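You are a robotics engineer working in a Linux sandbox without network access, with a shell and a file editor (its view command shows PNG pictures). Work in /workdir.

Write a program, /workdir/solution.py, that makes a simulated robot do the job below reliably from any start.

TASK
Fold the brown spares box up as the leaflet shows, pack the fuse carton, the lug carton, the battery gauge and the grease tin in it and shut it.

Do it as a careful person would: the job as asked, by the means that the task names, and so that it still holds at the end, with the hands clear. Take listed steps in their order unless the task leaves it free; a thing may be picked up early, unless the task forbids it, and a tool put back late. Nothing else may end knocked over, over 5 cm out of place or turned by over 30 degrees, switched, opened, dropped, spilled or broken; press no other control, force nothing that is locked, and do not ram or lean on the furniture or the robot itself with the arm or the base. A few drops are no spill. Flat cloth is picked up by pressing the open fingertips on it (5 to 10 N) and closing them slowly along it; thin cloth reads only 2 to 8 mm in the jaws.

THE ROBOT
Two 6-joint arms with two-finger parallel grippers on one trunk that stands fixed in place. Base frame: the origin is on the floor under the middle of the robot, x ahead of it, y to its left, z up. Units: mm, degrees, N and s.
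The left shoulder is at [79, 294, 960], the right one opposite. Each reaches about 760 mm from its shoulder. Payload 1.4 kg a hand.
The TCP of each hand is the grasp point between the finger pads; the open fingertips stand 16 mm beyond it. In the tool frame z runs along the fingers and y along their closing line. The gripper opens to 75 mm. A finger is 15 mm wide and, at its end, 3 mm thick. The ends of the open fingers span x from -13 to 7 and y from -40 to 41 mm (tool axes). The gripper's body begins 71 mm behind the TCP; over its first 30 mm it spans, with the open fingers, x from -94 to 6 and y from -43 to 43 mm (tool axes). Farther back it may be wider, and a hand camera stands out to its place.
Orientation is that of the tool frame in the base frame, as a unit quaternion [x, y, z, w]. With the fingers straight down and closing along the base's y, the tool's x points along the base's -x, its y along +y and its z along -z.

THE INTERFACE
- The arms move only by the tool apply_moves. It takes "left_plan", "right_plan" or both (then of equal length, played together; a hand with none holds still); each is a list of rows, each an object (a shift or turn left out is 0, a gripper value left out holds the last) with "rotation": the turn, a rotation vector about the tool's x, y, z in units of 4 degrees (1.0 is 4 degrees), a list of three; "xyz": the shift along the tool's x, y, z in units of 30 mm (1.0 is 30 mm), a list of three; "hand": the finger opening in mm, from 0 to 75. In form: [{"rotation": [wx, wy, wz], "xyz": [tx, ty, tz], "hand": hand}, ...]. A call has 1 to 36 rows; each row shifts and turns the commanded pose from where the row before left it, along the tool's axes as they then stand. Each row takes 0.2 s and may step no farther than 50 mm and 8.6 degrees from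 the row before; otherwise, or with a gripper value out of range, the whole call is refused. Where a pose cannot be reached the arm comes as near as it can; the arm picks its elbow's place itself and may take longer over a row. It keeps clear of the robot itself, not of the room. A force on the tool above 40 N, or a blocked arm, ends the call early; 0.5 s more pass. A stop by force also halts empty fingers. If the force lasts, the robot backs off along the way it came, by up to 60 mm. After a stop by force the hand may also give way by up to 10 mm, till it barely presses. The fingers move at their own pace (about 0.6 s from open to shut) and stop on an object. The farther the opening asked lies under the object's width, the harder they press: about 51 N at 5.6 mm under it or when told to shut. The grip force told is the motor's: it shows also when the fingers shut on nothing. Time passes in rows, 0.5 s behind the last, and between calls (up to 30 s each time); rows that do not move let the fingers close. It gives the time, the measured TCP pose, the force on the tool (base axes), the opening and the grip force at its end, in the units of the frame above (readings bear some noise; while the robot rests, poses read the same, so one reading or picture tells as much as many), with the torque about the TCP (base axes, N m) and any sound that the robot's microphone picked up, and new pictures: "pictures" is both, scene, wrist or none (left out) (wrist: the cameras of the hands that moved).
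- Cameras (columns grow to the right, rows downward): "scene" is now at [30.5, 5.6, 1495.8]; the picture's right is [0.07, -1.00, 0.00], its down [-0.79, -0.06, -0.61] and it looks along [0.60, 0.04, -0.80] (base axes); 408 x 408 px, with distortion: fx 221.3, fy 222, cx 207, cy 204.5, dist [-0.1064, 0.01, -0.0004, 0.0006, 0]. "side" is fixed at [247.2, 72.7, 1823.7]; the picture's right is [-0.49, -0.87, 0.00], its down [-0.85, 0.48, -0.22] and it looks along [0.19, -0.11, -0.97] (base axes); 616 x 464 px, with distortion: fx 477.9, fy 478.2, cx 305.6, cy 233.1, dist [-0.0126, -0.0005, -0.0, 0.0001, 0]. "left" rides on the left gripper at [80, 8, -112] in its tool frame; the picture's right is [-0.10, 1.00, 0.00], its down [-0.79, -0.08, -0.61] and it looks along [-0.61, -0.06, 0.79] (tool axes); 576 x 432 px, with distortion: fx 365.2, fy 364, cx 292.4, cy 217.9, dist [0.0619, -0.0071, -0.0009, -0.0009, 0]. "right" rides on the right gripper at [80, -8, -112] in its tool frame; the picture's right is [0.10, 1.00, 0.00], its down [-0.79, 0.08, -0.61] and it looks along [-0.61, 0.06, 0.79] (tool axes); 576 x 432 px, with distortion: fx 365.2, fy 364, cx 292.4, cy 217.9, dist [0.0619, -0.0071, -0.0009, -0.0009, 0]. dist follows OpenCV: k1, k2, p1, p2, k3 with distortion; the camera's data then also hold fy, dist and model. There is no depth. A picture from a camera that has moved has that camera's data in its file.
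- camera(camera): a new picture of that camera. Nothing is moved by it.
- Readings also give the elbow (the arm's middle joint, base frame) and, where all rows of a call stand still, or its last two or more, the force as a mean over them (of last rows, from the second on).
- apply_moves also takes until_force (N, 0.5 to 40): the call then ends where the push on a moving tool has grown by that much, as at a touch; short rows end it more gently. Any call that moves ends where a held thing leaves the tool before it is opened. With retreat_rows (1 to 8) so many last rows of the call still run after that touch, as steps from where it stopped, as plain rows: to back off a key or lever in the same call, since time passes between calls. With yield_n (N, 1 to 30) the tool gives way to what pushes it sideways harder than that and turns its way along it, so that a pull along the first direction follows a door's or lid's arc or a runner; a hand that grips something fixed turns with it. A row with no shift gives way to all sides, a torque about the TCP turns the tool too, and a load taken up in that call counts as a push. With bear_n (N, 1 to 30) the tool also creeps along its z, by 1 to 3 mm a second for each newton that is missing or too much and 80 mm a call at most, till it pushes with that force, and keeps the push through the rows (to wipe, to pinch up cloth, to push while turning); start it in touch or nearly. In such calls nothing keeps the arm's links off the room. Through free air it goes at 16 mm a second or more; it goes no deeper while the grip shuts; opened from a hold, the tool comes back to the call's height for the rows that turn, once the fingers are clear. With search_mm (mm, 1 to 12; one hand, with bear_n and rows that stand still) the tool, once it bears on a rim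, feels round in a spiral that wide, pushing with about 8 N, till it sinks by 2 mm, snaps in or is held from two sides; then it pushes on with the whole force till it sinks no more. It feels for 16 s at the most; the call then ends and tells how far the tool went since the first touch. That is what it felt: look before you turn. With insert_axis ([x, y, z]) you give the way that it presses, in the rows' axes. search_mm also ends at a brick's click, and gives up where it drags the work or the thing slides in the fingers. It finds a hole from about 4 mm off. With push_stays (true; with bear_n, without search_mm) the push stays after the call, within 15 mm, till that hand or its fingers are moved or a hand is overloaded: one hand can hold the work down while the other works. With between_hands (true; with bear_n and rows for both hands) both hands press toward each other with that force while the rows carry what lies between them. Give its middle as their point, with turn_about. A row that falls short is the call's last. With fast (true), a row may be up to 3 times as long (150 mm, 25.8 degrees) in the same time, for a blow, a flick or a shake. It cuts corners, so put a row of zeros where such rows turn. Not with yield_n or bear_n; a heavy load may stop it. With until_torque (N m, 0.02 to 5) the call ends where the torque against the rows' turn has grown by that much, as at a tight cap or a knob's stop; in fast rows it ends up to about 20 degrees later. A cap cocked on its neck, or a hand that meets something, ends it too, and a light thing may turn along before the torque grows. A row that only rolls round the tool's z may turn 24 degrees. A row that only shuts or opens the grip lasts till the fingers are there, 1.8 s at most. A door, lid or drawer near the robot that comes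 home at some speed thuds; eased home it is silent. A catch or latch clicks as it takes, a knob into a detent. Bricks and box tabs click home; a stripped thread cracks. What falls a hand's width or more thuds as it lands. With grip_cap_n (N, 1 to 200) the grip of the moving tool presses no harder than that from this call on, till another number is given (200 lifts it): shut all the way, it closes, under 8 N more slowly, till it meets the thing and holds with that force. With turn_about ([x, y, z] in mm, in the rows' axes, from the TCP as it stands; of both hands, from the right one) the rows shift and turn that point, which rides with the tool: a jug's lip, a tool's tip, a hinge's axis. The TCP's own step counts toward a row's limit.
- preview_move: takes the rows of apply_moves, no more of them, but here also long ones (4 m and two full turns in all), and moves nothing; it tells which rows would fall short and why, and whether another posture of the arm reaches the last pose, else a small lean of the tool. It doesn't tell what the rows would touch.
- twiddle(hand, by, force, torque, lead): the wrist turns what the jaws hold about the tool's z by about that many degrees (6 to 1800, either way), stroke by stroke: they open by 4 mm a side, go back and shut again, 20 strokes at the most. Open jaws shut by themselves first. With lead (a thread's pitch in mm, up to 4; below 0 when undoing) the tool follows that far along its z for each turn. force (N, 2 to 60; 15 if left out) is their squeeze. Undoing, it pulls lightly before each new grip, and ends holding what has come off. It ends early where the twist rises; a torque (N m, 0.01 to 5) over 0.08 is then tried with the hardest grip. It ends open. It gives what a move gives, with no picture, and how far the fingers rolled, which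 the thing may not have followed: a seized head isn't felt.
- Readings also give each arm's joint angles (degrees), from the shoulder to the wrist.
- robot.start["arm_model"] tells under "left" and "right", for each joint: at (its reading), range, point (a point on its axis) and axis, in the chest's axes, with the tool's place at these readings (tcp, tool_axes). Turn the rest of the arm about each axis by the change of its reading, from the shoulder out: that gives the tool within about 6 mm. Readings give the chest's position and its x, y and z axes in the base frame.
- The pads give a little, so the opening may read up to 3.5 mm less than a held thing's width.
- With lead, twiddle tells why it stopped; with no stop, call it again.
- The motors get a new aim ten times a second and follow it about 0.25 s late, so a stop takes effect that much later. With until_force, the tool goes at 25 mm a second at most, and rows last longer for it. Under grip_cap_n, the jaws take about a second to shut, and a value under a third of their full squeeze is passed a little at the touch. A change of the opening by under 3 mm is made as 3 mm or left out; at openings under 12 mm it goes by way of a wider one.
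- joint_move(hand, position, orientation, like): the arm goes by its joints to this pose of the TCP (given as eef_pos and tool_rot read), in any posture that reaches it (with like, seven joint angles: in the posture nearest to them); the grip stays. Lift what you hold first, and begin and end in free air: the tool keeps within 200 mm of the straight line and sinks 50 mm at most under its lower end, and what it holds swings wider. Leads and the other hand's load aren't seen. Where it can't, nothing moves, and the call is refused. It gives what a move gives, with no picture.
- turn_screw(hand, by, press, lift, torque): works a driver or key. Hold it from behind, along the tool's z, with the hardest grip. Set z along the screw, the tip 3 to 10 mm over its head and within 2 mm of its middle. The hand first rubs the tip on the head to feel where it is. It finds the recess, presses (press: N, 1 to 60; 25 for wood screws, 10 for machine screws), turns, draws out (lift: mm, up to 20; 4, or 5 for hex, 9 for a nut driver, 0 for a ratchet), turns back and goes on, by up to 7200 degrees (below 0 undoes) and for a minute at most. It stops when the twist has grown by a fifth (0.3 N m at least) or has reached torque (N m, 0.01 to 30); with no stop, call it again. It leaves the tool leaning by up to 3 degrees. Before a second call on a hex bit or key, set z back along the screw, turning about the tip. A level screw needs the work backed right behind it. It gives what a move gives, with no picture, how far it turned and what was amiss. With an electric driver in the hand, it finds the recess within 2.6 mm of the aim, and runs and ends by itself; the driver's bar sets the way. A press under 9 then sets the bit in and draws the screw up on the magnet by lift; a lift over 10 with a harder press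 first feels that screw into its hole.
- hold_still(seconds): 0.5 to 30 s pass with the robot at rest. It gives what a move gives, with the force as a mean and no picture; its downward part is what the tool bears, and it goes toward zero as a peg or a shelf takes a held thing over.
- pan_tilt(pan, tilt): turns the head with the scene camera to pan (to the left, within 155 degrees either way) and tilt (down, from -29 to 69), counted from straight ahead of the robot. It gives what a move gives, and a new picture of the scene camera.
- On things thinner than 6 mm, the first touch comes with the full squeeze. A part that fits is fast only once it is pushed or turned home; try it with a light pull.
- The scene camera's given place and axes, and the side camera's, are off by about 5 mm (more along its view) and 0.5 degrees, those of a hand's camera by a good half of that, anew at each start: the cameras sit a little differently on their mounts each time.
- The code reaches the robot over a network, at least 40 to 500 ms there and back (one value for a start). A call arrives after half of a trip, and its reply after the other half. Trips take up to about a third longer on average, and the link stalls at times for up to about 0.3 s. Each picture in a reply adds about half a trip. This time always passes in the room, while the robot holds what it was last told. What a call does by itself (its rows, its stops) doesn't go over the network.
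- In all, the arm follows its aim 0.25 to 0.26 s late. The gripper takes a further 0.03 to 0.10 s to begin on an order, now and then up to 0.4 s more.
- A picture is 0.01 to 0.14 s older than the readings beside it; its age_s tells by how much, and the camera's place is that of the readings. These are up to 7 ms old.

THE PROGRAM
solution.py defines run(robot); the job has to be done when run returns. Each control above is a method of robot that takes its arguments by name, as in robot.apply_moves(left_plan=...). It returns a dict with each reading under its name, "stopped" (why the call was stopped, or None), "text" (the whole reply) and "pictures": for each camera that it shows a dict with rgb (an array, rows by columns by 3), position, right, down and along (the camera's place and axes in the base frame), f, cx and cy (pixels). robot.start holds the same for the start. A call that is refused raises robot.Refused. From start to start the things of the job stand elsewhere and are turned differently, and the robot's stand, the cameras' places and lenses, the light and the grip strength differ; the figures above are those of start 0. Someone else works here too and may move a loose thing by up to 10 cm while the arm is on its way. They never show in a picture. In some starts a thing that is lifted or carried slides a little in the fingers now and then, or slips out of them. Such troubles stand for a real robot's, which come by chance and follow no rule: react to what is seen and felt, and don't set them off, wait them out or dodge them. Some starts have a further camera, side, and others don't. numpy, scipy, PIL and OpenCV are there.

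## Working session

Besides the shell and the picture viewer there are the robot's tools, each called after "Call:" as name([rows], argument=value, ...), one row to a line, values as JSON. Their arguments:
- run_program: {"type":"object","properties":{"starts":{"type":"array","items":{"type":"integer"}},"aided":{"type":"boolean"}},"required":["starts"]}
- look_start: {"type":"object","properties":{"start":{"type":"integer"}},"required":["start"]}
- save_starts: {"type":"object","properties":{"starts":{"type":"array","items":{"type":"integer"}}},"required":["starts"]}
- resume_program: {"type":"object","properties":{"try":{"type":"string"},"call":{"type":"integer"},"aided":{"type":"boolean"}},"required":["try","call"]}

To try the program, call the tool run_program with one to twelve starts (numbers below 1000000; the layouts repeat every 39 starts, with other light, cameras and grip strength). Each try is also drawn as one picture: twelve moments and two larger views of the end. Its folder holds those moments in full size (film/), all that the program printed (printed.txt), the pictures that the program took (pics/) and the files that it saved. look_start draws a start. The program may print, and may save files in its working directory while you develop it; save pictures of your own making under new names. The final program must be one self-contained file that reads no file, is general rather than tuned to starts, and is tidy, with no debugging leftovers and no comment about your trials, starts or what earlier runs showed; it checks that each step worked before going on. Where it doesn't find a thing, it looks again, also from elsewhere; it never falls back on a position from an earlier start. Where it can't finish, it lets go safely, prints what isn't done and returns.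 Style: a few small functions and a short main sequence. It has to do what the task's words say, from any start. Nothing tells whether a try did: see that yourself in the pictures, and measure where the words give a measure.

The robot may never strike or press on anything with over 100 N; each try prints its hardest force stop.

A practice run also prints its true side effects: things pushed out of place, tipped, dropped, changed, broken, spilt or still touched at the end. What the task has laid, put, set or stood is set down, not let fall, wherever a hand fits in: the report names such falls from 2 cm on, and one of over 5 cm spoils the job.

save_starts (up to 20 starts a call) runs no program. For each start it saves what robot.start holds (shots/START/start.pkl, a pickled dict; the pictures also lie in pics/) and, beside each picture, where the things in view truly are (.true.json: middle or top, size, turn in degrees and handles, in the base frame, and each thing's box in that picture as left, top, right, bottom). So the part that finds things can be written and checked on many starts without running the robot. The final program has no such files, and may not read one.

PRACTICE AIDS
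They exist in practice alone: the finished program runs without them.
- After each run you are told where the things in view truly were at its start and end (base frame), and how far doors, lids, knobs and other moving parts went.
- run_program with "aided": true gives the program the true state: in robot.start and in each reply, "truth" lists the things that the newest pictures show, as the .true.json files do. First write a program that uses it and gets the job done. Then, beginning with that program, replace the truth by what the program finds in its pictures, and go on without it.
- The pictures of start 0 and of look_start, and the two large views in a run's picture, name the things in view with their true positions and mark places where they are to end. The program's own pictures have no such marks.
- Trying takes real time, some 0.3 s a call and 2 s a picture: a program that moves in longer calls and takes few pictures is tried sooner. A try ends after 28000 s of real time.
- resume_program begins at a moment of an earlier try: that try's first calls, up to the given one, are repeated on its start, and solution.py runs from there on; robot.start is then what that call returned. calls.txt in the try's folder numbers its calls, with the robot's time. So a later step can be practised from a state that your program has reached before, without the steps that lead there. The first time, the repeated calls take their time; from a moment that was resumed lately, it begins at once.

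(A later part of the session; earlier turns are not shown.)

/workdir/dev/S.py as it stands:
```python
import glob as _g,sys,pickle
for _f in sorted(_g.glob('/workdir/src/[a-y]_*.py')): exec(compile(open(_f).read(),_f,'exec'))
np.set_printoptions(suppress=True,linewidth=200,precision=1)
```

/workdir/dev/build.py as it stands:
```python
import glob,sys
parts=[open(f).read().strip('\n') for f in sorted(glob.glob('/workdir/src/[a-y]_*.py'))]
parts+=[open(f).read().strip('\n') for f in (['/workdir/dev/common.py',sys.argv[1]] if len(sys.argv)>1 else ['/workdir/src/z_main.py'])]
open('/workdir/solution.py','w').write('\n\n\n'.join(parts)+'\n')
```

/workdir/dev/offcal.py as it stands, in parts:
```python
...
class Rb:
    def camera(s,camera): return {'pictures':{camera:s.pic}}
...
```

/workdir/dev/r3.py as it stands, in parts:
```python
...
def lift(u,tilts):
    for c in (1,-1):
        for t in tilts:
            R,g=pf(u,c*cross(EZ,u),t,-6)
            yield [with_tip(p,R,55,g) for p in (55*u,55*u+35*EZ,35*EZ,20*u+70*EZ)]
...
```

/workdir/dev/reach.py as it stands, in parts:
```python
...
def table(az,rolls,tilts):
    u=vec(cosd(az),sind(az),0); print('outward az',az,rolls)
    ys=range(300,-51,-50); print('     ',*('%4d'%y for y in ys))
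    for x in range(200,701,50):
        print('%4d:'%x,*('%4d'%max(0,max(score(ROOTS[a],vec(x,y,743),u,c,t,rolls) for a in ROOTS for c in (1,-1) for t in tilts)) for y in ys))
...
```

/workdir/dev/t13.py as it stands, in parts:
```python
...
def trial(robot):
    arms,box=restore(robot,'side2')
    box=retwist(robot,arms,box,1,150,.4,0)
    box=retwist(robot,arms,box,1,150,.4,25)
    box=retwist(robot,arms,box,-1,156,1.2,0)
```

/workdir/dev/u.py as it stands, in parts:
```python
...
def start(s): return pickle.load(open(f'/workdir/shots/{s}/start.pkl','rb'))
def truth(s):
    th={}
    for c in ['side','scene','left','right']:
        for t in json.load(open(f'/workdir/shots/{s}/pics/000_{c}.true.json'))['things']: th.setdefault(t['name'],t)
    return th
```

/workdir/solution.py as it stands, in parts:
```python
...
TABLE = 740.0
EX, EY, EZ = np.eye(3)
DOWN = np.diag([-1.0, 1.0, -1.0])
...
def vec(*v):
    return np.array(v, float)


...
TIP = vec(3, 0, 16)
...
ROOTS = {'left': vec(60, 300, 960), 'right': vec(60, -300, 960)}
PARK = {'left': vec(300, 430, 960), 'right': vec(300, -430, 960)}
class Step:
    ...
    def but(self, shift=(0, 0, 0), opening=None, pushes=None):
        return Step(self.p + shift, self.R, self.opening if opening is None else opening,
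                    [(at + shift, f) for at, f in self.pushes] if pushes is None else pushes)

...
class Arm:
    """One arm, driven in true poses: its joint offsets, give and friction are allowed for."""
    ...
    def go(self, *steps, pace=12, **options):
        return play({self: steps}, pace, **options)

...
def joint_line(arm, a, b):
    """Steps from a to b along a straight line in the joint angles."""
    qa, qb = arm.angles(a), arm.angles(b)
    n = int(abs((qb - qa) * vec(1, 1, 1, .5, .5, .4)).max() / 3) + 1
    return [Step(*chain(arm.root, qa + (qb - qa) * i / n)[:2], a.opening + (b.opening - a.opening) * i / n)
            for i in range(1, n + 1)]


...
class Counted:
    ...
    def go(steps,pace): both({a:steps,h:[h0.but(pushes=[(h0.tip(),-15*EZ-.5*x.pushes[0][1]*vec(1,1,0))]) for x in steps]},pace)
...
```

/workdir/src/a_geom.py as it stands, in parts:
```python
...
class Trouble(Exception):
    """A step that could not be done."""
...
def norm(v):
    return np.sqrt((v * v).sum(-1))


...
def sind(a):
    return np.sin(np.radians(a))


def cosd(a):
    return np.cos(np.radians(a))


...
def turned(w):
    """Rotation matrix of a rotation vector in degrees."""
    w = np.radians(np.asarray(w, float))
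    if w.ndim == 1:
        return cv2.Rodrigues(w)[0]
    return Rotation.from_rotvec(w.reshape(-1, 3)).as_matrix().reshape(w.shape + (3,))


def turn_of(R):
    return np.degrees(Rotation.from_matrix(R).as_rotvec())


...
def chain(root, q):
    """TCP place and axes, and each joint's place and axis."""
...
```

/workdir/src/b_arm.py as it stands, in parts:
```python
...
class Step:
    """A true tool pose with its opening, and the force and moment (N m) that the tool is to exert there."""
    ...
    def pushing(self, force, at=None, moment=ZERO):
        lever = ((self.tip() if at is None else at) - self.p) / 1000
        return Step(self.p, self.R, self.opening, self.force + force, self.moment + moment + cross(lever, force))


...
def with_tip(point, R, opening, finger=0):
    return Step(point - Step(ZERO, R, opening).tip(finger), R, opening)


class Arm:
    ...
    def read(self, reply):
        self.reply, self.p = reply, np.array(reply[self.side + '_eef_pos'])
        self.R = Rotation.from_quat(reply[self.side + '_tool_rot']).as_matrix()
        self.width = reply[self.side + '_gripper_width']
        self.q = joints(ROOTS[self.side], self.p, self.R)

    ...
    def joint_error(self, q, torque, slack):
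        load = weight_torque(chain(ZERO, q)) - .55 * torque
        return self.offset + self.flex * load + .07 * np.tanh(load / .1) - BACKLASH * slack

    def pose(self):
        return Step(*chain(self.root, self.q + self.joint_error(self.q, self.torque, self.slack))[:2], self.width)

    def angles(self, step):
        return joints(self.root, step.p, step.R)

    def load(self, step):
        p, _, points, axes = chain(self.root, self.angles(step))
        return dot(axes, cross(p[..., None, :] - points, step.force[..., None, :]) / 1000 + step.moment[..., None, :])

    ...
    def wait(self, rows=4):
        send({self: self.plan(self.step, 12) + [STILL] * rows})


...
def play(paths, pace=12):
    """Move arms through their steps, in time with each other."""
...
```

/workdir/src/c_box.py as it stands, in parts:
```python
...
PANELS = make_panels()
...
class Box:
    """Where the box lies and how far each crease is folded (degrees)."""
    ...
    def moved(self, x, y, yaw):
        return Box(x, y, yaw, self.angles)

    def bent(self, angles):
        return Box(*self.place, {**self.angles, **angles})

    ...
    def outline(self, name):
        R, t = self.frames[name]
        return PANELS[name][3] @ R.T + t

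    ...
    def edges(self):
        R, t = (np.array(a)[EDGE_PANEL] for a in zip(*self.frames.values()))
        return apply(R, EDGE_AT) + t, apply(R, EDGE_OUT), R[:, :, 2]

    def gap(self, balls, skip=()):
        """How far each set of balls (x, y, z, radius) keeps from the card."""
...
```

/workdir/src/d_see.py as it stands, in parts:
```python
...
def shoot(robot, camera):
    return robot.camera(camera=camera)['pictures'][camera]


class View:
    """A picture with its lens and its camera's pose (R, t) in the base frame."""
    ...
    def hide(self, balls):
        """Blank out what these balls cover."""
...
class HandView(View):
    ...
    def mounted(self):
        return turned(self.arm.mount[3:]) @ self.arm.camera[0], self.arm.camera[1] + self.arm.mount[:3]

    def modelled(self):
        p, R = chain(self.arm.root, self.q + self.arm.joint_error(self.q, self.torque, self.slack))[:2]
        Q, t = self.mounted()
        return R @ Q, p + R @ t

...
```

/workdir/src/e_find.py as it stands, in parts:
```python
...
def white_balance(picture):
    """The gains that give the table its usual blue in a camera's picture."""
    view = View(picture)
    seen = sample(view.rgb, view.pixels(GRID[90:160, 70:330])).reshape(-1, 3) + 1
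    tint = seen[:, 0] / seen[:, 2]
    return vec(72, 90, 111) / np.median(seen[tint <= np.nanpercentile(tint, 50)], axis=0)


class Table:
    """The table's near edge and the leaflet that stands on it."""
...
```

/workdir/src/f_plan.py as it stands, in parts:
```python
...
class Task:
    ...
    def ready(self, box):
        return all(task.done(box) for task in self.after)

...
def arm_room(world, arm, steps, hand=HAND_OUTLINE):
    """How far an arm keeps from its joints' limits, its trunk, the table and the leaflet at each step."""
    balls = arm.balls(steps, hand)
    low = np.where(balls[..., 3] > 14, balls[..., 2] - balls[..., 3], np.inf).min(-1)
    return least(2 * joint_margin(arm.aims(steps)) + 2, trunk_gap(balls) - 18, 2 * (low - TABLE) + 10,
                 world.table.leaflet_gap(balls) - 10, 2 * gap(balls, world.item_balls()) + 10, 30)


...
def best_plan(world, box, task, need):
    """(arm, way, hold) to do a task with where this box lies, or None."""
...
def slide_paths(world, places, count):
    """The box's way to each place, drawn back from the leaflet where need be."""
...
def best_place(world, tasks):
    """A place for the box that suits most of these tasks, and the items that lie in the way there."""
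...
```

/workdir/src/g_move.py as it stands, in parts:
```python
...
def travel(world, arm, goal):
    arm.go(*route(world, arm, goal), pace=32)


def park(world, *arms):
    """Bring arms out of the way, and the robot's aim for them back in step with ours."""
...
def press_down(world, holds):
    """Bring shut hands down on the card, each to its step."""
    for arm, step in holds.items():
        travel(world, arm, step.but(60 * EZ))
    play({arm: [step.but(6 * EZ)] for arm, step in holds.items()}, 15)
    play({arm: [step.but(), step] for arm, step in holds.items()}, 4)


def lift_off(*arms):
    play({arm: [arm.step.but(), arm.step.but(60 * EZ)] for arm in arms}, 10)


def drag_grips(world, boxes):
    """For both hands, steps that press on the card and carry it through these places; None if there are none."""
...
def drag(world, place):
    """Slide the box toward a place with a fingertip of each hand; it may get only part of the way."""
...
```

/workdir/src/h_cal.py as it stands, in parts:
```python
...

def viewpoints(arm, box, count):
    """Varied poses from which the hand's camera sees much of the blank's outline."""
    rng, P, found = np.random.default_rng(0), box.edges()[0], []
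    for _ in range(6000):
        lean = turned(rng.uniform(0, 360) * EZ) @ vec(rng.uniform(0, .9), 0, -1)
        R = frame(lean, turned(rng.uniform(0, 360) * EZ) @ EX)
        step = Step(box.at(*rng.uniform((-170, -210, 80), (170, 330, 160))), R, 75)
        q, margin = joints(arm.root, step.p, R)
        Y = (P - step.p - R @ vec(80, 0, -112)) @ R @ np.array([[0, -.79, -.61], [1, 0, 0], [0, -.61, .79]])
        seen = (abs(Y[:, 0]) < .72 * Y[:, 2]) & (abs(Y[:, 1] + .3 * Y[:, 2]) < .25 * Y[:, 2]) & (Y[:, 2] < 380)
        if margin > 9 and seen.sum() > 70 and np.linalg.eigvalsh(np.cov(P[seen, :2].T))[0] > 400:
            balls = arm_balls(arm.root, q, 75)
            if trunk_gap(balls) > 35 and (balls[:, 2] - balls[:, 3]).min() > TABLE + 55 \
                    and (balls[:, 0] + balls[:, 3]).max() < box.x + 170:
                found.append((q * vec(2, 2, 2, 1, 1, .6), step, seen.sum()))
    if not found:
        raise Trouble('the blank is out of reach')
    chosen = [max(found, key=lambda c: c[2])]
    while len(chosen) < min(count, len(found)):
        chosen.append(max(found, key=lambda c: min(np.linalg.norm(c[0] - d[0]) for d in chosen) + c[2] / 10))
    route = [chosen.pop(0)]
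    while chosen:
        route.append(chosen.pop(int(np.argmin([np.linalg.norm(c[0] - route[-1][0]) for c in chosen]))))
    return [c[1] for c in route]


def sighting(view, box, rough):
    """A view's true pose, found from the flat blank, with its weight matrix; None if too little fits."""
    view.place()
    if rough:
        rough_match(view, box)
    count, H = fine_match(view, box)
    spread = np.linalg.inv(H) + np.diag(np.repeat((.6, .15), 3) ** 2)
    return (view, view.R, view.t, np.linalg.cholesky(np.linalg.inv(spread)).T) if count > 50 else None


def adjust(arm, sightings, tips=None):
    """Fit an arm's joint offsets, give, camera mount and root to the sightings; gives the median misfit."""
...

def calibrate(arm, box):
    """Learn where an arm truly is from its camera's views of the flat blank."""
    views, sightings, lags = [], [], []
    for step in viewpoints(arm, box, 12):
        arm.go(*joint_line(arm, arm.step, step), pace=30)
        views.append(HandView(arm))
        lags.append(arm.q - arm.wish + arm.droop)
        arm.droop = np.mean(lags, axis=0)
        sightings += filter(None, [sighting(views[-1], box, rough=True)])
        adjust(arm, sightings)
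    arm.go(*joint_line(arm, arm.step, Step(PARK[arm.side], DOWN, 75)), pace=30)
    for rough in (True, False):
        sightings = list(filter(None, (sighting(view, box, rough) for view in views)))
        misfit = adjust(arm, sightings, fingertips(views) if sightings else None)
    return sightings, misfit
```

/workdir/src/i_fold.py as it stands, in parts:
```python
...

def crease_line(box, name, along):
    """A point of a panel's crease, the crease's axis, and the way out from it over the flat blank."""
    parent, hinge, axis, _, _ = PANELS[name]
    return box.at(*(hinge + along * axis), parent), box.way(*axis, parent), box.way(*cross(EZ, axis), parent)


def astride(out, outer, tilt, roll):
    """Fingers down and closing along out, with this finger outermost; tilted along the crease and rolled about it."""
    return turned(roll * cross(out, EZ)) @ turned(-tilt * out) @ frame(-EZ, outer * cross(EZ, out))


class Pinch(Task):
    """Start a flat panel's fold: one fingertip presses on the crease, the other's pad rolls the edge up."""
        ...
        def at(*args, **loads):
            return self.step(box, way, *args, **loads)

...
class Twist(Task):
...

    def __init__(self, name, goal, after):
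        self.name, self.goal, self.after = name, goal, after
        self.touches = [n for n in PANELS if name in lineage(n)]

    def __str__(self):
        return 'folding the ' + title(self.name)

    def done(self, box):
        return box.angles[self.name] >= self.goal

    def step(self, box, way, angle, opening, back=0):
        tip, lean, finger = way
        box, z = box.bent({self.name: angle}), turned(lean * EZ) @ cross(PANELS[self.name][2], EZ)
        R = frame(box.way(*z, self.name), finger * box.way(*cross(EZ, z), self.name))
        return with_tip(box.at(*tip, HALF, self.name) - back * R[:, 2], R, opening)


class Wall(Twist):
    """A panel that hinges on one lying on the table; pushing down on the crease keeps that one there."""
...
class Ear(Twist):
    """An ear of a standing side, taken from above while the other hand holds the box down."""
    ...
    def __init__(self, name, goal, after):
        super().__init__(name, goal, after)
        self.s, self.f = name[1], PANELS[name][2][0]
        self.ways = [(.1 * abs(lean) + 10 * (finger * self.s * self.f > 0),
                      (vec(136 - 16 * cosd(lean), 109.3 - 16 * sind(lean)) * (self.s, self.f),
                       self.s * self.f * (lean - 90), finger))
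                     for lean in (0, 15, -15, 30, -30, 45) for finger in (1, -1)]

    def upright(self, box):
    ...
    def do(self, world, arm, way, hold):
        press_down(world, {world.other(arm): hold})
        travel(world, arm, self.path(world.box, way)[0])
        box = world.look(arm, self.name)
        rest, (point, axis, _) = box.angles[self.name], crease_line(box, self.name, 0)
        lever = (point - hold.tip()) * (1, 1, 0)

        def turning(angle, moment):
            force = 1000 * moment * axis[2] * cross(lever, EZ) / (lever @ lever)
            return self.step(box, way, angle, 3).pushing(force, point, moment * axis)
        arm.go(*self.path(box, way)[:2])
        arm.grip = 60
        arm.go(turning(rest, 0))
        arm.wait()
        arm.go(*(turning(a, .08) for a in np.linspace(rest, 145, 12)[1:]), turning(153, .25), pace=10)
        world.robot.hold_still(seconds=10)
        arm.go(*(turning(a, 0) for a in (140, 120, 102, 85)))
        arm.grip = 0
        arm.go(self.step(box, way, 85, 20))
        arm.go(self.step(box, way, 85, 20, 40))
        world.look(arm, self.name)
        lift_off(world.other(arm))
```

```bash
cd /workdir; python3 - <<'E'
s=open('src/i_fold.py').read()
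s=s.replace('''        self.ways = [(.1 * abs(lean) + 10 * (finger * self.s * self.f > 0),
                      (vec(136 - 16 * cosd(lean), 109.3 - 16 * sind(lean)) * (self.s, self.f),
                       self.s * self.f * (lean - 90), finger))
                     for lean in (0, 15, -15, 30, -30, 45) for finger in (1, -1)]
''','''        self.ways = [(.1 * abs(lean), (vec(136 - 16 * cosd(lean), 109.3 - 16 * sind(lean)) * (self.s, self.f),
                                       self.s * self.f * (lean - 90), self.s * self.f))
                     for lean in (0, 10, -10, 20, -20, 30, -30, 45)]
''')
s+='''

class Roll(Task):
    """Push the front wall up and roll its top and the inner wall over the ears, till the tabs click home."""
    hold, name = 15, 'inner'
    touches = 'base', 'front', 'top', 'inner', ('front ear', 1), ('front ear', -1)
    # The pushing fingertip's place (inward from the crease, up), the hand's lean, its opening and its push.
    RISE = [(-118, 4, 25, 0, 0, 0), (-97, 6, 25, 0, 1, 0), (-85, 25, 25, 0, 2.5, .5), (-65, 45, 25, 0, 3, .5),
            (-43, 62, 22, 20, 3.2, 0), (-16, 76, 15, 40, 3, 0), (8, 80, 10, 45, 3.5, 0), (26, 74, 10, 55, 2, -4)]

    def __init__(self, after):
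        self.after = after
        self.ways = [(.15 * abs(tilt) + .1 * abs(x), (x, outer, tilt))
                     for x in (0, 25, -25) for outer in (1, -1) for tilt in (0, 15, -15)]

    def __str__(self):
        return 'rolling the front wall over'

    def done(self, box):
        return box.angles['front'] > 80 and box.angles['top'] + box.angles['inner'] > 170

    def step(self, box, way, inward, up, lean, opening, push=0, raise_=0):
        x, outer, tilt = way
        tip = box.at(x, inward - 76.5, up)
        return with_tip(tip, astride(box.way(0, -1), outer, tilt, -lean), opening, -outer).pushing(
            box.way(0, push, raise_), tip)

    def path(self, box, way):
        rows = self.RISE[::2] + [(36, 52, 5, 40, -1, -14), (10, 18, 0, 10, 0, -8), (12, 75, 0, 25)]
        return [self.step(box, way, -118, 50, 25, 0)] + [self.step(box, way, *row) for row in rows]

    def footing(self, way):
        return [(way[0], y) for y in (-200, 0, 70)]

    def holds(self, way):
        return [(x, y) for y in (15, 45, 62) for x in (0, 50, -50)]

    def do(self, world, arm, way, hold):
        press_down(world, {world.other(arm): hold})
        travel(world, arm, self.path(world.box, way)[0])
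        box = world.look(arm, 'top')
        steps = [self.step(box, way, *row) for row in self.RISE]
        arm.go(steps[0].but(46 * EZ), steps[0].but(5 * EZ))
        for st in steps:
            arm.go(st, pace=6); say(arm, box); show(world)
        for i in range(12):
            _, inward, up = (arm.pose().tip(-way[1]) - box.at(0, -76.5)) @ box.R
            say(arm, box); show(world)
            if up < 25:
                break
            turn = np.degrees(np.arctan2(53 - up, inward - 4)) + 12
            inward, up = 3 + 37 * cosd(turn), 53 - 37 * sind(turn)
            arm.go(self.step(box, way, inward, up, max(0, 8 - turn / 4), inward + np.interp(up, (44, 52), (1, 12)), -1,
                             -min(16, 8 + 3 * i) * np.interp(turn, (30, 70), (1, .5))), pace=5)
        arm.grip = 200
        arm.go(self.step(box, way, 9, 18, 0, 9, 0, -6), pace=4)
        arm.wait(); say(arm, box, 'shut'); show(world)
        arm.grip = 0
        arm.go(arm.step.but(opening=25))
        arm.go(self.step(box, way, 12, 75, 0, 25))
        world.look(arm, 'front', 'top', 'inner')
        lift_off(world.other(arm))


def fold_tasks():
    lifts = [Pinch(('side', s), 48, 45, (10, 22, 34, 45)) for s in (1, -1)]
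    sides = [Wall(lift.name, 86, [lift], 17, ((120, .15), (135, .2), (148, .3), (156, 1.2))) for lift in lifts]
    ears = [Ear((name, s), 76, sides) for name in ('front ear', 'back ear') for s in (1, -1)]
    top = Pinch('top', 53.3, 15, (10, 22, 34), sides)
    return lifts + sides + ears + [top, Roll(ears + [top])]
'''
open('src/i_fold.py','w').write(s)
s=open('src/h_cal.py').read()
i=s.index('def viewpoints'); j=s.index('def sighting')
s=s[:i]+'''def viewpoints(world, arm, count, tries=5000):
    """Varied poses from which the hand's camera sees much of the blank's outline."""
    rng, box, P = np.random.default_rng(0), world.box, world.box.edges()[0][::2]
    R = turned(turned(rng.uniform(0, 360, (tries, 1)) * EZ)[..., 0] * rng.uniform(0, 42, (tries, 1))) @ DOWN
    R = R @ turned(rng.uniform(0, 360, (tries, 1)) * EZ)
    p = box.t + rng.uniform((-170, -210, 80), (170, 330, 160), (tries, 3)) @ box.R.T
    steps = Step(p, R, np.full(tries, 75.), 0 * p, 0 * p)
    steps = steps[arm_room(world, arm, steps) > 22]
    Y = (P - (steps.p + steps.R @ arm.camera[1])[:, None]) @ steps.R @ arm.camera[0]
    seen = (abs(Y[..., 0]) < .72 * Y[..., 2]) & (abs(Y[..., 1] + .3 * Y[..., 2]) < .25 * Y[..., 2]) & (Y[..., 2] < 380)
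    balls, other = arm.balls(steps, HAND_OUTLINE), world.other(arm)
    free = ((balls[..., 2] - balls[..., 3]).min(-1) > TABLE + 55) & (gap(balls, other.balls(other.step)) > 70)
    found = [k for k in np.nonzero(free & (seen.sum(1) > 35))[0] if np.linalg.eigvalsh(np.cov(P[seen[k], :2].T))[0] > 400]
    if len(found) < count:
        raise Trouble('the blank is out of reach')
    steps, merit = steps[found], seen[found].sum(1) / 5
    q = arm.angles(steps) * vec(2, 2, 2, 1, 1, .6)
    far, chosen = norm(q[:, None] - q), [merit.argmax()]
    while len(chosen) < count:
        chosen.append(np.argmax(far[chosen].min(0) + merit))
    order = [chosen.pop(0)]
    while chosen:
        order.append(chosen.pop(np.argmin(far[order[-1], chosen])))
    return [steps[k] for k in order]


'''+s[j:]
s=s.replace('def calibrate(arm, box):','def calibrate(world, arm):').replace("views, sightings, lags = [], [], []\n    for step in viewpoints(arm, box, 12):\n        arm.go(*joint_line(arm, arm.step, step), pace=30)","box, views, sightings, lags = world.box, [], [], []\n    for step in viewpoints(world, arm, 12):\n        travel(world, arm, step)")
s=s.replace("    arm.go(*joint_line(arm, arm.step, Step(PARK[arm.side], DOWN, 75)), pace=30)\n","    park(world, arm)\n")
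s=s.replace("        adjust(arm, sightings)\n","        adjust(arm, sightings)\n        arm.step = Step(*chain(arm.root, arm.aim + arm.joint_error(arm.aim, 0, 0))[:2], 75)\n")
open('src/h_cal.py','w').write(s)
E
cat > src/k_work.py <<'E'
# ---------------------------------------------------------------- the job

class World:
    """The robot, and what it knows of the things before it."""

    def __init__(self, robot):
        self.robot, self.arms = robot, [Arm(robot, side) for side in ROOTS]
        self.gains = self.table = self.box = None
        self.items = {}

    def other(self, arm):
        return self.arms[arm is self.arms[0]]

    def item_balls(self):
        return np.array([(item.x, item.y, TABLE - 8, 46) for item in self.items.values()]).reshape(-1, 4)


def let_go(world):
    """Open the hands, lift them clear and park them."""
    for arm in world.arms:
        if norm(arm.step.p - arm.home.p) > 10:
            arm.grip = 0
            arm.go(arm.step.but(opening=min(75, arm.width + 16 * (arm.width > 1))))
            arm.go(arm.step.but(-50 * arm.step.R[:, 2] + 20 * EZ))
    park(world, *world.arms)


def advance(world, tasks):
    """Do one of the tasks that are due, or slide the box to where one can be done."""
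    for task in tasks:
        plan = task.ready(world.box) and best_plan(world, world.box, task, ENOUGH)
        if plan:
            note(world, task, plan)
            task.do(world, *plan)
            park(world, plan[0], world.other(plan[0]))
            return
    place, blocking = best_place(world, tasks)
    note(world, 'drag', (place, blocking))
    drag(world, place)
    park(world, *world.arms)
    world.survey()


def work(world, tasks):
    for _ in range(30):
        pending = [task for task in tasks if not task.done(world.box)]
        if not pending:
            return
        try:
            advance(world, pending)
        except Trouble as trouble:
            print('again:', trouble)
            let_go(world)
            world.survey()
    raise Trouble('%s did not work' % pending[0])
E
cat > dev/common.py <<'E'
import pickle,os,time
np.set_printoptions(suppress=True,linewidth=200,precision=1)
SHORT={'inner wall':'iw','wall top':'wt','front wall':'fw','right front ear':'rfe','left front ear':'lfe','right back ear':'rbe','left back ear':'lbe','right side':'rs','left side':'ls','back wall':'bw','lid':'lid','lid flap':'flap','right lid wing':'rw','left lid wing':'lw'}
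KEY={'iw':'inner','wt':'top','fw':'front','rfe':('front ear',1),'lfe':('front ear',-1),'rbe':('back ear',1),'lbe':('back ear',-1),'rs':('side',1),'ls':('side',-1),'bw':'back','lid':'lid','flap':'flap','rw':('wing',1),'lw':('wing',-1)}
ITEM_NAMES=('fuse carton','lug carton','battery gauge','grease tin')
def things(o):
    t=o.get('truth'); t=t if isinstance(t,list) else t['things']
    return {x['name'].replace('brown spares box','').strip():x for x in t}
LAST={}; SEEN={}
class Spot:
    def __init__(s,x,y,yaw): s.x,s.y,s.yaw=x,y,yaw
def true_box():
    T=LAST; return Box(*T['']['centre'][:2],T['']['yaw'],{KEY[v]:T[k]['now'] for k,v in SHORT.items() if k in T})
def show(world,tag='',cam=None,full=False):
    o=world.robot.camera(camera=cam or ('side' if world.side else 'scene')); T=things(o); LAST.update(T); T=LAST
    now={v:round(T[k]['now']) for k,v in SHORT.items() if k in T}
    print('  ##',tag,*T['']['centre'][:2],T['']['yaw'],'tilt%s'%T['']['tilt'] if T['']['tilt'] else '',' '.join(f"{v}={a}" for v,a in now.items() if (a!=SEEN.get(v,0) or full and a))); SEEN.update(now)
    return true_box()
def extra(o,n=150):
    return ' | '.join(l for l in o['text'].split('\n') if not l.startswith(('time','left_','right_','chest','head','left joints','right joints','stops so far')))[:n]
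def say(arm,box,tag=''):
    s=arm.pose(); print(tag,arm.side[0],'tip',(s.tip()-box.t)@box.R,'err',(s.tip()-arm.step.tip())@box.R,turn_of(s.R@arm.step.R.T)@box.R,'w %.1f'%arm.width,'g%.0f'%arm.reply[arm.side+'_gripper_force'],extra(arm.reply),end='')
def note(world,task,plan):
    if task=='drag': print('DRAG',vec(*world.box.place),'->',*plan)
    else:
        a,way,h=plan; print('DO',task,a.side,way,'' if h is None else ((h.tip()-world.box.t)@world.box.R,h.R[:,2]@world.box.R))
    print('   call',world.robot.n,'t %.0f'%max(a.reply['time'] for a in world.arms),'cpu %.0f'%time.process_time())
    if getattr(world,'auto',None): save(world)
class TrueWorld(World):
    def look(s,arm,*names):
        s.box=show(s,'look',arm.side if not s.side else None); return s.box
    def survey(s):
        s.box=show(s,'survey','scene'); s.items={n:Spot(*LAST[n]['centre'][:2],LAST[n]['yaw']) for n in ITEM_NAMES if n in LAST}; return s.box
def go_home(world):
    for a in world.arms:
        qa,qb=a.angles(a.step),a.angles(a.home); a.path=[Step(*chain(a.root,qa+(qb-qa)*t)[:2],75) for t in np.linspace(0,1,9)[1:]]
    play({a:a.path for a in world.arms},32)
def setup(robot,fresh=False):
    w=TrueWorld(robot); w.side='side' in robot.start['pictures']; w.auto=True; go_home(w)
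    pic=shoot(robot,'scene'); w.gains=white_balance(pic); w.table=Table(View(pic,w.gains)); w.survey(); print('table',w.table.edge,w.table.foot,w.table.score)
    f='/workdir/dev/cal/%s.pkl'%os.getcwd().split('start')[-1]
    for a in w.arms: a.gains=white_balance(shoot(robot,a.side))
    if fresh or not os.path.exists(f):
        for a in w.arms:
            sightings,m=calibrate(w,a); E=[]
            for v,R,t,W in sightings:
                Q,p=v.modelled(); Qm,tm=v.mounted(); tip=(TIP-tm)@Qm
                E.append(np.r_[p+Q@tip-(t+R@tip),turn_of(Q@R.T)])
            print(a.side,len(sightings),'%.2f'%m,'off',a.offset,'mount',a.mount,a.root-ROOTS[a.side],'res',np.median(np.abs(E),0)*1.5)
        pickle.dump([(a.offset,a.flex,a.mount,a.droop,a.root) for a in w.arms],open(f,'wb'))
    for a,k in zip(w.arms,pickle.load(open(f,'rb'))): a.offset,a.flex,a.mount,a.droop,a.root=k; a.step=a.pose(); a.go(a.home)
    return w
class Counted:
    def __init__(s,r): s.r=r; s.n=0; s.bad=0; s.start=r.start; s.Refused=r.Refused
    def __getattr__(s,k):
        f=getattr(s.r,k)
        def g(**kw):
            s.n+=1; o=f(**kw)
            if o.get('stopped') or (k!='preview_move' and 'out of reach' in o.get('text','')) or 'leant' in o.get('text',''): print('   !!',s.n,o.get('stopped'),extra(o,200)); s.bad+=1; assert s.bad<4
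            return o
        return g
def save(world,name=None):
    r=world.robot; d=[{k:(v.parts if isinstance(v,Step) else v) for k,v in a.__dict__.items() if k not in('robot','path')} for a in world.arms]
    for x in d: x['reply']={k:v for k,v in x['reply'].items() if k!='pictures'}
    T=world.table; os.makedirs('/workdir/dev/ck',exist_ok=True)
    pickle.dump((d,dict(LAST),r.n,T.__dict__,world.gains,world.side),open('/workdir/dev/ck/%s_%d.pkl'%(os.path.basename(os.getcwd())[:3],r.n),'wb'))
    if name: print('CHECKPOINT',name,os.path.basename(os.getcwd()),r.n)
def restore(robot,name):
    d,last,n,T,gains,side=pickle.load(open('/workdir/dev/ck/%s.pkl'%name,'rb')); LAST.update(last); robot.n=n
    w=TrueWorld.__new__(TrueWorld); w.robot=robot; w.arms=[]; w.gains=gains; w.side=side; w.auto=True; w.table=Table.__new__(Table); w.table.__dict__.update(T)
    for x in d:
        a=Arm.__new__(Arm); a.__dict__.update(x); a.robot=robot; a.step=Step(*x['step']); a.home=Step(*x['home']); w.arms.append(a)
    w.survey(); return w
def run(robot):
    try: trial(Counted(robot))
    except Exception:
        import traceback; traceback.print_exc(file=__import__('sys').stdout)
    print('\n'*2500)
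E
rm dev/ck/*; cat > dev/o1.py <<'E'
# offline dry run of the planner on the saved layouts
exec(open('S.py').read()); import u,time
exec(open('common.py').read())
class Rb:
    def __init__(s,st): s.start=st
def make(s):
    st=u.start(s); w=World(Rb(st)); pic=st['pictures']['scene']; v=View(pic,white_balance(pic))
    for a in w.arms:
        B=a.balls(a.pose()); B[-6:,3]=55; v.hide(B); a.step=a.home
    w.table=Table(v); tr=u.truth(s); tb=tr['brown spares box']; w.box=Box(*tb['centre'][:2],tb['yaw'])
    w.items={n:Spot(*tr[n]['centre'][:2],tr[n]['yaw']) for n in ITEM_NAMES if n in tr}; return w
def effect(t):
    if isinstance(t,Pinch): return {t.name:t.goal+5}
    if isinstance(t,Wall):
        return {t.name:89,**({(e,t.name[1]):-17 for e in('front ear','back ear')} if t.name[0]=='side' else {})}
    if isinstance(t,Ear): return {t.name:84}
    if isinstance(t,Roll): return dict(front=90,top=90,inner=90)
    return t.effect
def dry(s,tasks):
    w=make(s); log=[]; t0=time.time(); rng=np.random.default_rng(s); nd=0
    try:
        for it in range(40):
            P=[t for t in tasks if not t.done(w.box)]
            if not P: break
            for t in P:
                plan=t.ready(w.box) and best_plan(w,w.box,t,ENOUGH)
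                if plan:
                    log.append(type(t).__name__[0]+plan[0].side[0]); w.box=w.box.bent(effect(t)); break
            else:
                place,bl=best_place(w,P); nd+=1
                way=slide_paths(w,place[None],25)[0]
                for part in (1,.5,.25):
                    path=way[:int(24*part*min(1,62/(abs(place[2]-w.box.yaw)+1)))+1]; B=[w.box.moved(*p) for p in (path[0],path[len(path)//2],path[-1])]
                    g=drag_grips(w,B)
                    if g: break
                else: raise Trouble('no grip')
                log.append('[%d,%d,%d%s s%d%s]'%(*path[-1],'' if len(path)==25 else '*',norm(g[0].p-g[1].p).min(),' '+'+'.join(b[:3] for b in bl) if bl else ''))
                for b in bl: del w.items[b]
                w.box=w.box.moved(*(path[-1]+rng.normal(size=3)*(5,5,2)))
    except Trouble as e: log.append('FAIL '+str(e)[:30])
    print(s,'e%d'%w.table.edge,'%.0fs'%(time.time()-t0),'nd%d'%nd,' '.join(log),flush=True)
if __name__=='__main__':
    for s in map(int,sys.argv[1:]): dry(s,fold_tasks())
E
cd dev; export OMP_NUM_THREADS=1 OPENBLAS_NUM_THREADS=1; python3 o1.py 1 0 17
```

```text
1 e198 6s nd6 Pl [360,100,161 s262] Pl Wr Wr El Pl [400,100,176 s262] El [247,159,233* s264 fus] [253,191,294* s199 lug] [440,200,340 s258] El El [400,200,339 s265] Rr
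0 e274 6s nd4 Pl Wl [434,100,-154 s263] Pl Wl Er Er Pl [335,57,-96* s288] [397,11,-36* s271] El [414,0,-7 s268] El Rr
17 e370 8s nd5 [490,150,-136 s334] Pl Pl Wl Wl Pl [470,200,-167 s291] El El [474,152,-110* s286] [485,110,-51* s268] El El [490,100,-35 s262] Rr
```

```bash
cd /workdir; python3 - <<'E'
s=open('src/i_fold.py').read()
s=s.replace('''    def __init__(self, name, goal, after):
        super().__init__(name, goal, after)
        self.s, self.f = name[1], PANELS[name][2][0]
        self.ways = [(.1 * abs(lean), (vec(136 - 16 * cosd(lean), 109.3 - 16 * sind(lean)) * (self.s, self.f),
                                       self.s * self.f * (lean - 90), self.s * self.f))
                     for lean in (0, 10, -10, 20, -20, 30, -30, 45)]

    def upright(self, box):
        return box if self.ready(box) else box.bent({('side', self.s): 88})

    def path(self, box, way):
        box, rest = self.upright(box), box.angles[self.name]
        return [self.step(box, way, *at) for at in ((rest, 30, 40), (rest, 30), (45, 3), (100, 3), (153, 3), (85, 20, 40))]
''','''    def __init__(self, name, goal, after, start, grips):
        super().__init__(name, goal, after)
        self.s, self.f, self.start = name[1], PANELS[name][2][0], start
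        self.ways = [(.1 * abs(lean) + (153 - far) / 3,
                      (vec(136 - 16 * cosd(lean), 109.3 - 16 * sind(lean)) * (self.s, self.f),
                       self.s * self.f * (lean - 90), self.s * self.f * finger, far))
                     for lean in (0, 15, -15, 30, -30, 45) for finger, far in grips]

    def path(self, box, way):
        if not self.ready(box):
            box = box.bent({('side', self.s): 88, self.name: self.start})
        rest, far = box.angles[self.name], way[3]
        return [self.step(box, way, *at) for at in ((rest, 30, 40), (rest, 30), ((2 * rest + far) / 3, 3),
                                                    ((rest + 2 * far) / 3, 3), (far, 3), (sprung(far), 20, 40))]
''')
s=s.replace("tip, lean, finger = way\n","tip, lean, finger = way[:3]\n")
s=s.replace('''        arm.go(*(turning(a, .08) for a in np.linspace(rest, 145, 12)[1:]), turning(153, .25), pace=10)
        world.robot.hold_still(seconds=10)
        arm.go(*(turning(a, 0) for a in (140, 120, 102, 85)))
        arm.grip = 0
        arm.go(self.step(box, way, 85, 20))
        arm.go(self.step(box, way, 85, 20, 40))
''','''        far = way[3]
        arm.go(*(turning(a, .08) for a in np.linspace(rest, far, 12)[1:]), pace=10)
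        if far > 150:
            arm.go(turning(far, .25))
            world.robot.hold_still(seconds=10)
        arm.go(*(turning(a, 0) for a in np.linspace(far, sprung(far), 5)[1:]))
        arm.grip = 0
        arm.go(self.step(box, way, sprung(far), 20))
        arm.go(self.step(box, way, sprung(far), 20, 40))
''')
s=s.replace('''    ears = [Ear((name, s), 76, sides) for name in ('front ear', 'back ear') for s in (1, -1)]
''','''    starts = [Ear((name, s), 40, sides, -17, ((1, 153), (1, 105), (-1, 105)))
              for name in ('front ear', 'back ear') for s in (1, -1)]
    ears = [Ear(start.name, 76, [start], sprung(105), ((1, 153),)) for start in starts]
''').replace("lifts + sides + ears +","lifts + sides + starts + ears +")
s=s.replace('''def crease_line''','''def sprung(angle):
    """Where a crease comes to rest that was folded this far."""
    return .64 * angle - 12


def crease_line''')
open('src/i_fold.py','w').write(s)
s=open('dev/o1.py').read()
s=s.replace("def effect(t):","def effect(t,way):").replace("return {t.name:84}","return {t.name:sprung(way[3])}").replace("effect(t))","effect(t,plan[1]))").replace("type(t).__name__[0]+","(type(t).__name__[0] if not(isinstance(t,Ear) and plan[1][3]<150) else 'e')+")
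open('dev/o1.py','w').write(s)
E
cd dev; export OMP_NUM_THREADS=1 OPENBLAS_NUM_THREADS=1; (python3 o1.py $(seq 0 2 38) > /tmp/a.txt & python3 o1.py $(seq 1 2 38) > /tmp/b.txt; wait); sort -n /tmp/a.txt /tmp/b.txt | sed 's/ s[0-9]*//g'
```

```text
0 e274 7s nd3 Pl Wl [434,100,-154] Pl Wl Er el Er Pl [338,49,-92*] el [394,0,-31] El El Rr
1 e198 6s nd6 Pl [360,100,161] Pl Wr Wr El er Pl [360,100,191] el El [274,177,252* fus] [278,215,283*] [440,250,314] El El [320,-49,343] Rr
2 e266 4s nd3 Pl Pl Wl Wl Er el el Er Pl [332,58,-99*] el El [375,11,-41*] El [386,0,-23] Rr
3 e198 6s nd7 Pl [340,50,41] Pl Wl Wl Er el Pr [320,100,-18] er El [382,-137,40* bat+gre] [321,-159,-20*] [266,-179,-81*] [440,-200,-143] Er Er [400,-150,-144] Rl
4 e314 6s nd3 [461,83,-240* bat] Pl Pr Wr Wr El er er El [441,-5,-296*] Er Er [434,-50,-326] Pr Rr
5 e230 15s nd5 Pr Wr [410,100,169] Pl [410,-100,108] Wr El er er Er [430,-150,63] Er Pr [450,-150,65] er El [430,-100,32] Rr
6 e194 8s nd6 Pr Pr Wr Wr er el El Pr [306,36,-69*] [340,97,-134*] el Er [340,100,-161] El [298,83,-104*] [363,96,-47*] [380,100,-33] El Rr
7 e226 4s nd4 Pl Pl Wl Wl el el Er Pl [406,100,-183] El er [412,50,-238*] Er [394,149,-300* fus+lug] Er [346,150,-316] Rr
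8 e238 4s nd2 Pr Pr Wr Wr er El El Pl [366,120,-98*] Er [378,100,-145] El Rl
9 e274 5s nd3 [414,0,32] Pl Pl Wl Wl Er el el El Pr [419,63,84*] el El [434,100,144] El Rl
10 e282 4s nd3 Pr Wr [422,-100,34] Pr Wl Er el Er Pr [436,-100,91*] el El [382,-100,137] El Rl
11 e230 13s nd6 Pl Pl Wl Wl el el Er Pl [346,162,-86*] el [390,150,-39] er El [470,100,-10] Er [330,200,-68] Er [371,201,-128*] [390,200,-144] Rl
12 e234 5s nd4 Pr [414,0,145] Pr Wr Wr El er er El Pl [413,3,91*] er Er [454,70,29* fus+lug] Er [414,50,28] Rr
13 e210 11s nd7 Pl Pl Wl Wl el el Er Pl [276,174,-97* lug] el [390,250,-35] El [410,250,-34] el [450,250,-5] El [325,213,-62*] Er [410,200,-15] [390,150,-19] Rr
14 e190 6s nd6 Pl Wr [340,100,158] Pl Wr El el er Pl [420,150,154] El [337,-127,216*] [340,-200,233] El [285,-143,292* gre] El [309,-76,351*] Rr
15 e326 8s nd5 Pl Pl Wl [378,196,-99*] Wl el el er el Er El [426,200,-158] Er Pl [379,201,-96*] [466,200,-37] El [486,150,-23] Rr
16 e290 11s nd5 [430,0,-35] Pr Pr Wr Wr er El El Pr [397,0,-92*] er Er [390,0,-108] Er [422,0,-51*] [430,0,-38] Rr
17 e370 8s nd5 [450,100,-106] Pl Pl Wl Wl el el er el Er El [490,100,-152] Er Pl [468,96,-90*] [530,100,-46] El [530,50,-44] Rr
18 e278 9s nd5 Pl Pl Wl [330,53,-107*] Wl el Er el [348,15,-46*] er El [358,0,-14] Er Pr [329,22,-67*] Er [358,0,-20] Rr
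19 e222 8s nd4 Pl [422,0,-142] Pl Wl Wl Er el Er Pl [305,-38,-84*] El [342,-100,-117] El [482,-150,-116] FAIL there is no place on the table
20 e322 9s nd3 [457,66,217*] Pl Pl Wl Wl Er el Er Pl [455,57,279*] el El [462,50,323] El Rr
21 e230 11s nd6 Pl Pl [406,174,104*] Wl Wl el el el El Er Pl [382,227,160*] El [430,200,173] el [394,196,117*] [360,160,59*] Er [330,150,47] Rr
22 e274 11s nd3 [454,150,-135] Pl Pl Wl Wl Er el Er Pl [383,147,-76*] el El [394,150,-34] El Rr
23 e202 9s nd6 Pl Pl Wl [442,-50,119] Wr El El er [322,0,148] el Pl [314,68,199*] [287,103,257*] [342,101,315*] El [362,50,329] El Rr
24 e314 11s nd5 [474,250,205] Pl Pl Wl [358,194,258*] Wl el Er el [381,131,318*] er El El [365,162,260*] Er [454,150,217] Pl Rl
25 e326 8s nd5 [468,103,100*] Pl Pl Wl Wl el el Er [419,100,158*] el El El Pl [433,100,100*] [428,59,45*] Er [426,50,30] Rr
26 e322 9s nd3 [442,0,139] Pr Pr Wr Wr El El er Pl [447,-7,81*] er Er [422,0,35] Er Rr
27 e322 7s nd3 Pl [402,50,-111] Pl Wl Wl el el Er el Er El [431,-28,-49*] El [462,-50,-35] Pr Rr
28 e198 10s nd6 Pr Wr [400,0,181] Pl [380,0,135] Wr El er Pl [400,-200,92] er Er [420,-150,33] er Er [400,-200,92] El [360,-50,140] Rl
29 e274 5s nd3 [414,0,150] Pr Pr Wr Wr El er er El Pl [446,20,93*] er Er [434,0,32] Er Rr
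30 e226 4s nd4 Pl Pl Wr Wr El er Pl [406,150,170] el El [410,152,111*] Er [407,116,56*] Er [346,100,41] Rr
31 e278 9s nd3 [458,100,-146] Pl Pl Wl Wl Er el Er Pl [409,100,-83*] el El [458,150,-53] El Rr
32 e322 6s nd3 [462,100,214] Pl Pl Wl Wl Er el Er Pl [371,26,273*] el El [422,0,330] El Rr
33 e326 4s nd3 [446,0,-219] Pr Pr Wr Wr El El er Pl [435,-59,-279*] er Er [426,-100,-337] Er Rr
34 e234 8s nd6 [414,-50,161] Pr Pr Wr [354,-50,136] Wr El er Pl [414,-100,105] er Er [434,-150,46] er Er [394,-200,62] El [394,-200,30] Rr
35 e362 3s nd3 [462,-50,-234] Pr Pr Wr Wr El El er [471,-48,-292*] Er Er [482,-50,-337] Pr Rr
36 e222 4s nd2 Pr Pr Wr Wr El El er Pl [444,-3,81*] er Er [422,0,35] Er Rr
37 e234 6s nd5 Pl Pr Wr Wr El el er Pl [414,0,119] Er [434,50,161] El [444,11,106*] [449,-38,48*] Er [434,-50,34] Rr
38 e194 5s nd6 Pl Wl [360,50,-198] Pl Wr El el er Pl [400,50,-182] El [320,-150,-134 gre] El [248,-163,-79*] El [277,-3,-17* fus+lug] [320,0,-17] Rr
```

```bash
cd /workdir/dev; cat > t14.py <<'E'
def trial(robot):
    w=setup(robot); tasks=fold_tasks()
    def once(world,P,f=advance):
        if isinstance(P[0],Roll) and getattr(w,'rolled',0): raise SystemError
        w.rolled=isinstance(P[0],Roll) and best_plan(w,w.box,P[0],ENOUGH) is not None; f(world,P)
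    globals()['advance']=once
    work(w,tasks); show(w,'end',full=True); save(w,'folded')
E
python3 build.py t14.py
```

```text
(no output)
```

Call:
run_program(starts=[0], aided=true)

```text
start 0: the program ran to its end; ended at 1065 s after 349 calls; force stops 0; side effects: none; picture: runs/042_start0/film.png
truly, at the start (base frame, mm): brown spares box middle [416.0, 65.0, 741.0], turned -169.0 degrees; fuse carton middle [366.0, 419.0, 749.0], turned 59.0 degrees; brown spares box inside top [416.0, 64.0, 743.0], turned -169.0 degrees; lug carton middle [524.0, 359.0, 750.0], turned -31.0 degrees; battery gauge middle [457.0, -380.0, 750.0], turned 108.0 degrees; grease tin middle [522.0, -293.0, 749.0], turned 139.0 degrees; brown spares box inner wall middle [385.0, 217.0, 741.0], turned to 0.0 degrees (shut 90.0, open 0.0); brown spares box wall top middle [390.0, 191.0, 741.0], turned to -0.0 degrees (shut 90.0, open 0.0); brown spares box front wall middle [396.0, 164.0, 741.0], turned to -0.0 degrees (shut 90.0, open 0.0); brown spares box right front ear middle [277.0, 142.0, 741.0], turned to -0.0 degrees (shut 90.0, open 0.0); brown spares box right side middle [297.0, 42.0, 741.0], turned to 0.0 degrees (shut 90.0, open 0.0); brown spares box left front ear middle [514.0, 189.0, 741.0], turned to -0.0 degrees (shut 90.0, open 0.0); brown spares box left side middle [534.0, 89.0, 741.0], turned to 0.0 degrees (shut 90.0, open 0.0); brown spares box back wall middle [435.0, -33.0, 741.0], turned to -0.0 degrees (shut 90.0, open 0.0); brown spares box right back ear middle [317.0, -57.0, 741.0], turned to 0.0 degrees (shut 90.0, open 0.0); brown spares box left back ear middle [553.0, -9.0, 741.0], turned to 0.0 degrees (shut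 90.0, open 0.0)
truly, at the end (base frame, mm): brown spares box middle [451.0, -46.0, 742.0], turned 121.0 degrees; fuse carton middle [366.0, 419.0, 749.0], turned 59.0 degrees; brown spares box inside top [450.0, -47.0, 743.0], turned 121.0 degrees; lug carton middle [575.0, 320.0, 750.0], turned -31.0 degrees; grease tin middle [522.0, -293.0, 749.0], turned 139.0 degrees; brown spares box left front ear middle [593.0, -94.0, 765.0], turned to -33.6 degrees (shut 90.0, open 0.0); brown spares box back wall middle [365.0, -98.0, 741.0], turned to 0.0 degrees (shut 90.0, open 0.0); brown spares box inner wall middle [584.0, 33.0, 742.0], turned to 0.2 degrees (shut 90.0, open 0.0); brown spares box wall top middle [561.0, 20.0, 742.0], turned to -0.1 degrees (shut 90.0, open 0.0); brown spares box front wall middle [538.0, 6.0, 742.0], turned to -0.0 degrees (shut 90.0, open 0.0); brown spares box right lid wing middle [224.0, -53.0, 742.0], turned to 0.3 degrees (shut 90.0, open 0.0); brown spares box right side middle [401.0, 38.0, 766.0], turned to 86.3 degrees (shut 90.0, open 0.0); brown spares box lid middle [283.0, -147.0, 741.0], turned to -0.0 degrees (shut 90.0, open 0.0); brown spares box left side middle [501.0, -130.0, 766.0], turned to 87.1 degrees (shut 90.0, open 0.0); brown spares box right front ear middle [481.0, 52.0, 767.0], turned to 84.9 degrees (shut 90.0, open 0.0); leaflet middle [780.0, 30.0, 873.0], turned -84.0 degrees
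truly, parts that move: brown spares box inner wall turns from 90 (shut) to 0 (open) degrees: 0 at the start, -0.1 to 0.3 on the way, 0.2 at the end; brown spares box wall top turns from 90 (shut) to 0 (open) degrees: -0 at the start, -0.1 to 0.5 on the way, -0.1 at the end; brown spares box front wall turns from 90 (shut) to 0 (open) degrees: -0 at the start, -0.1 to 2.7 on the way, -0 at the end; brown spares box right front ear turns from 90 (shut) to 0 (open) degrees: -0 at the start, -47.1 to 153 on the way, 84.9 at the end; brown spares box right side turns from 90 (shut) to 0 (open) degrees: 0 at the start, 0 to 152.8 on the way, 86.3 at the end; brown spares box left front ear turns from 90 (shut) to 0 (open) degrees: -0 at the start, -62 to 0.2 on the way, -33.6 at the end; brown spares box left side turns from 90 (shut) to 0 (open) degrees: 0 at the start, -0.1 to 155.6 on the way, 87.1 at the end; brown spares box back wall turns from 90 (shut) to 0 (open) degrees: -0 at the start, -1 to 1 on the way, 0 at the end
```

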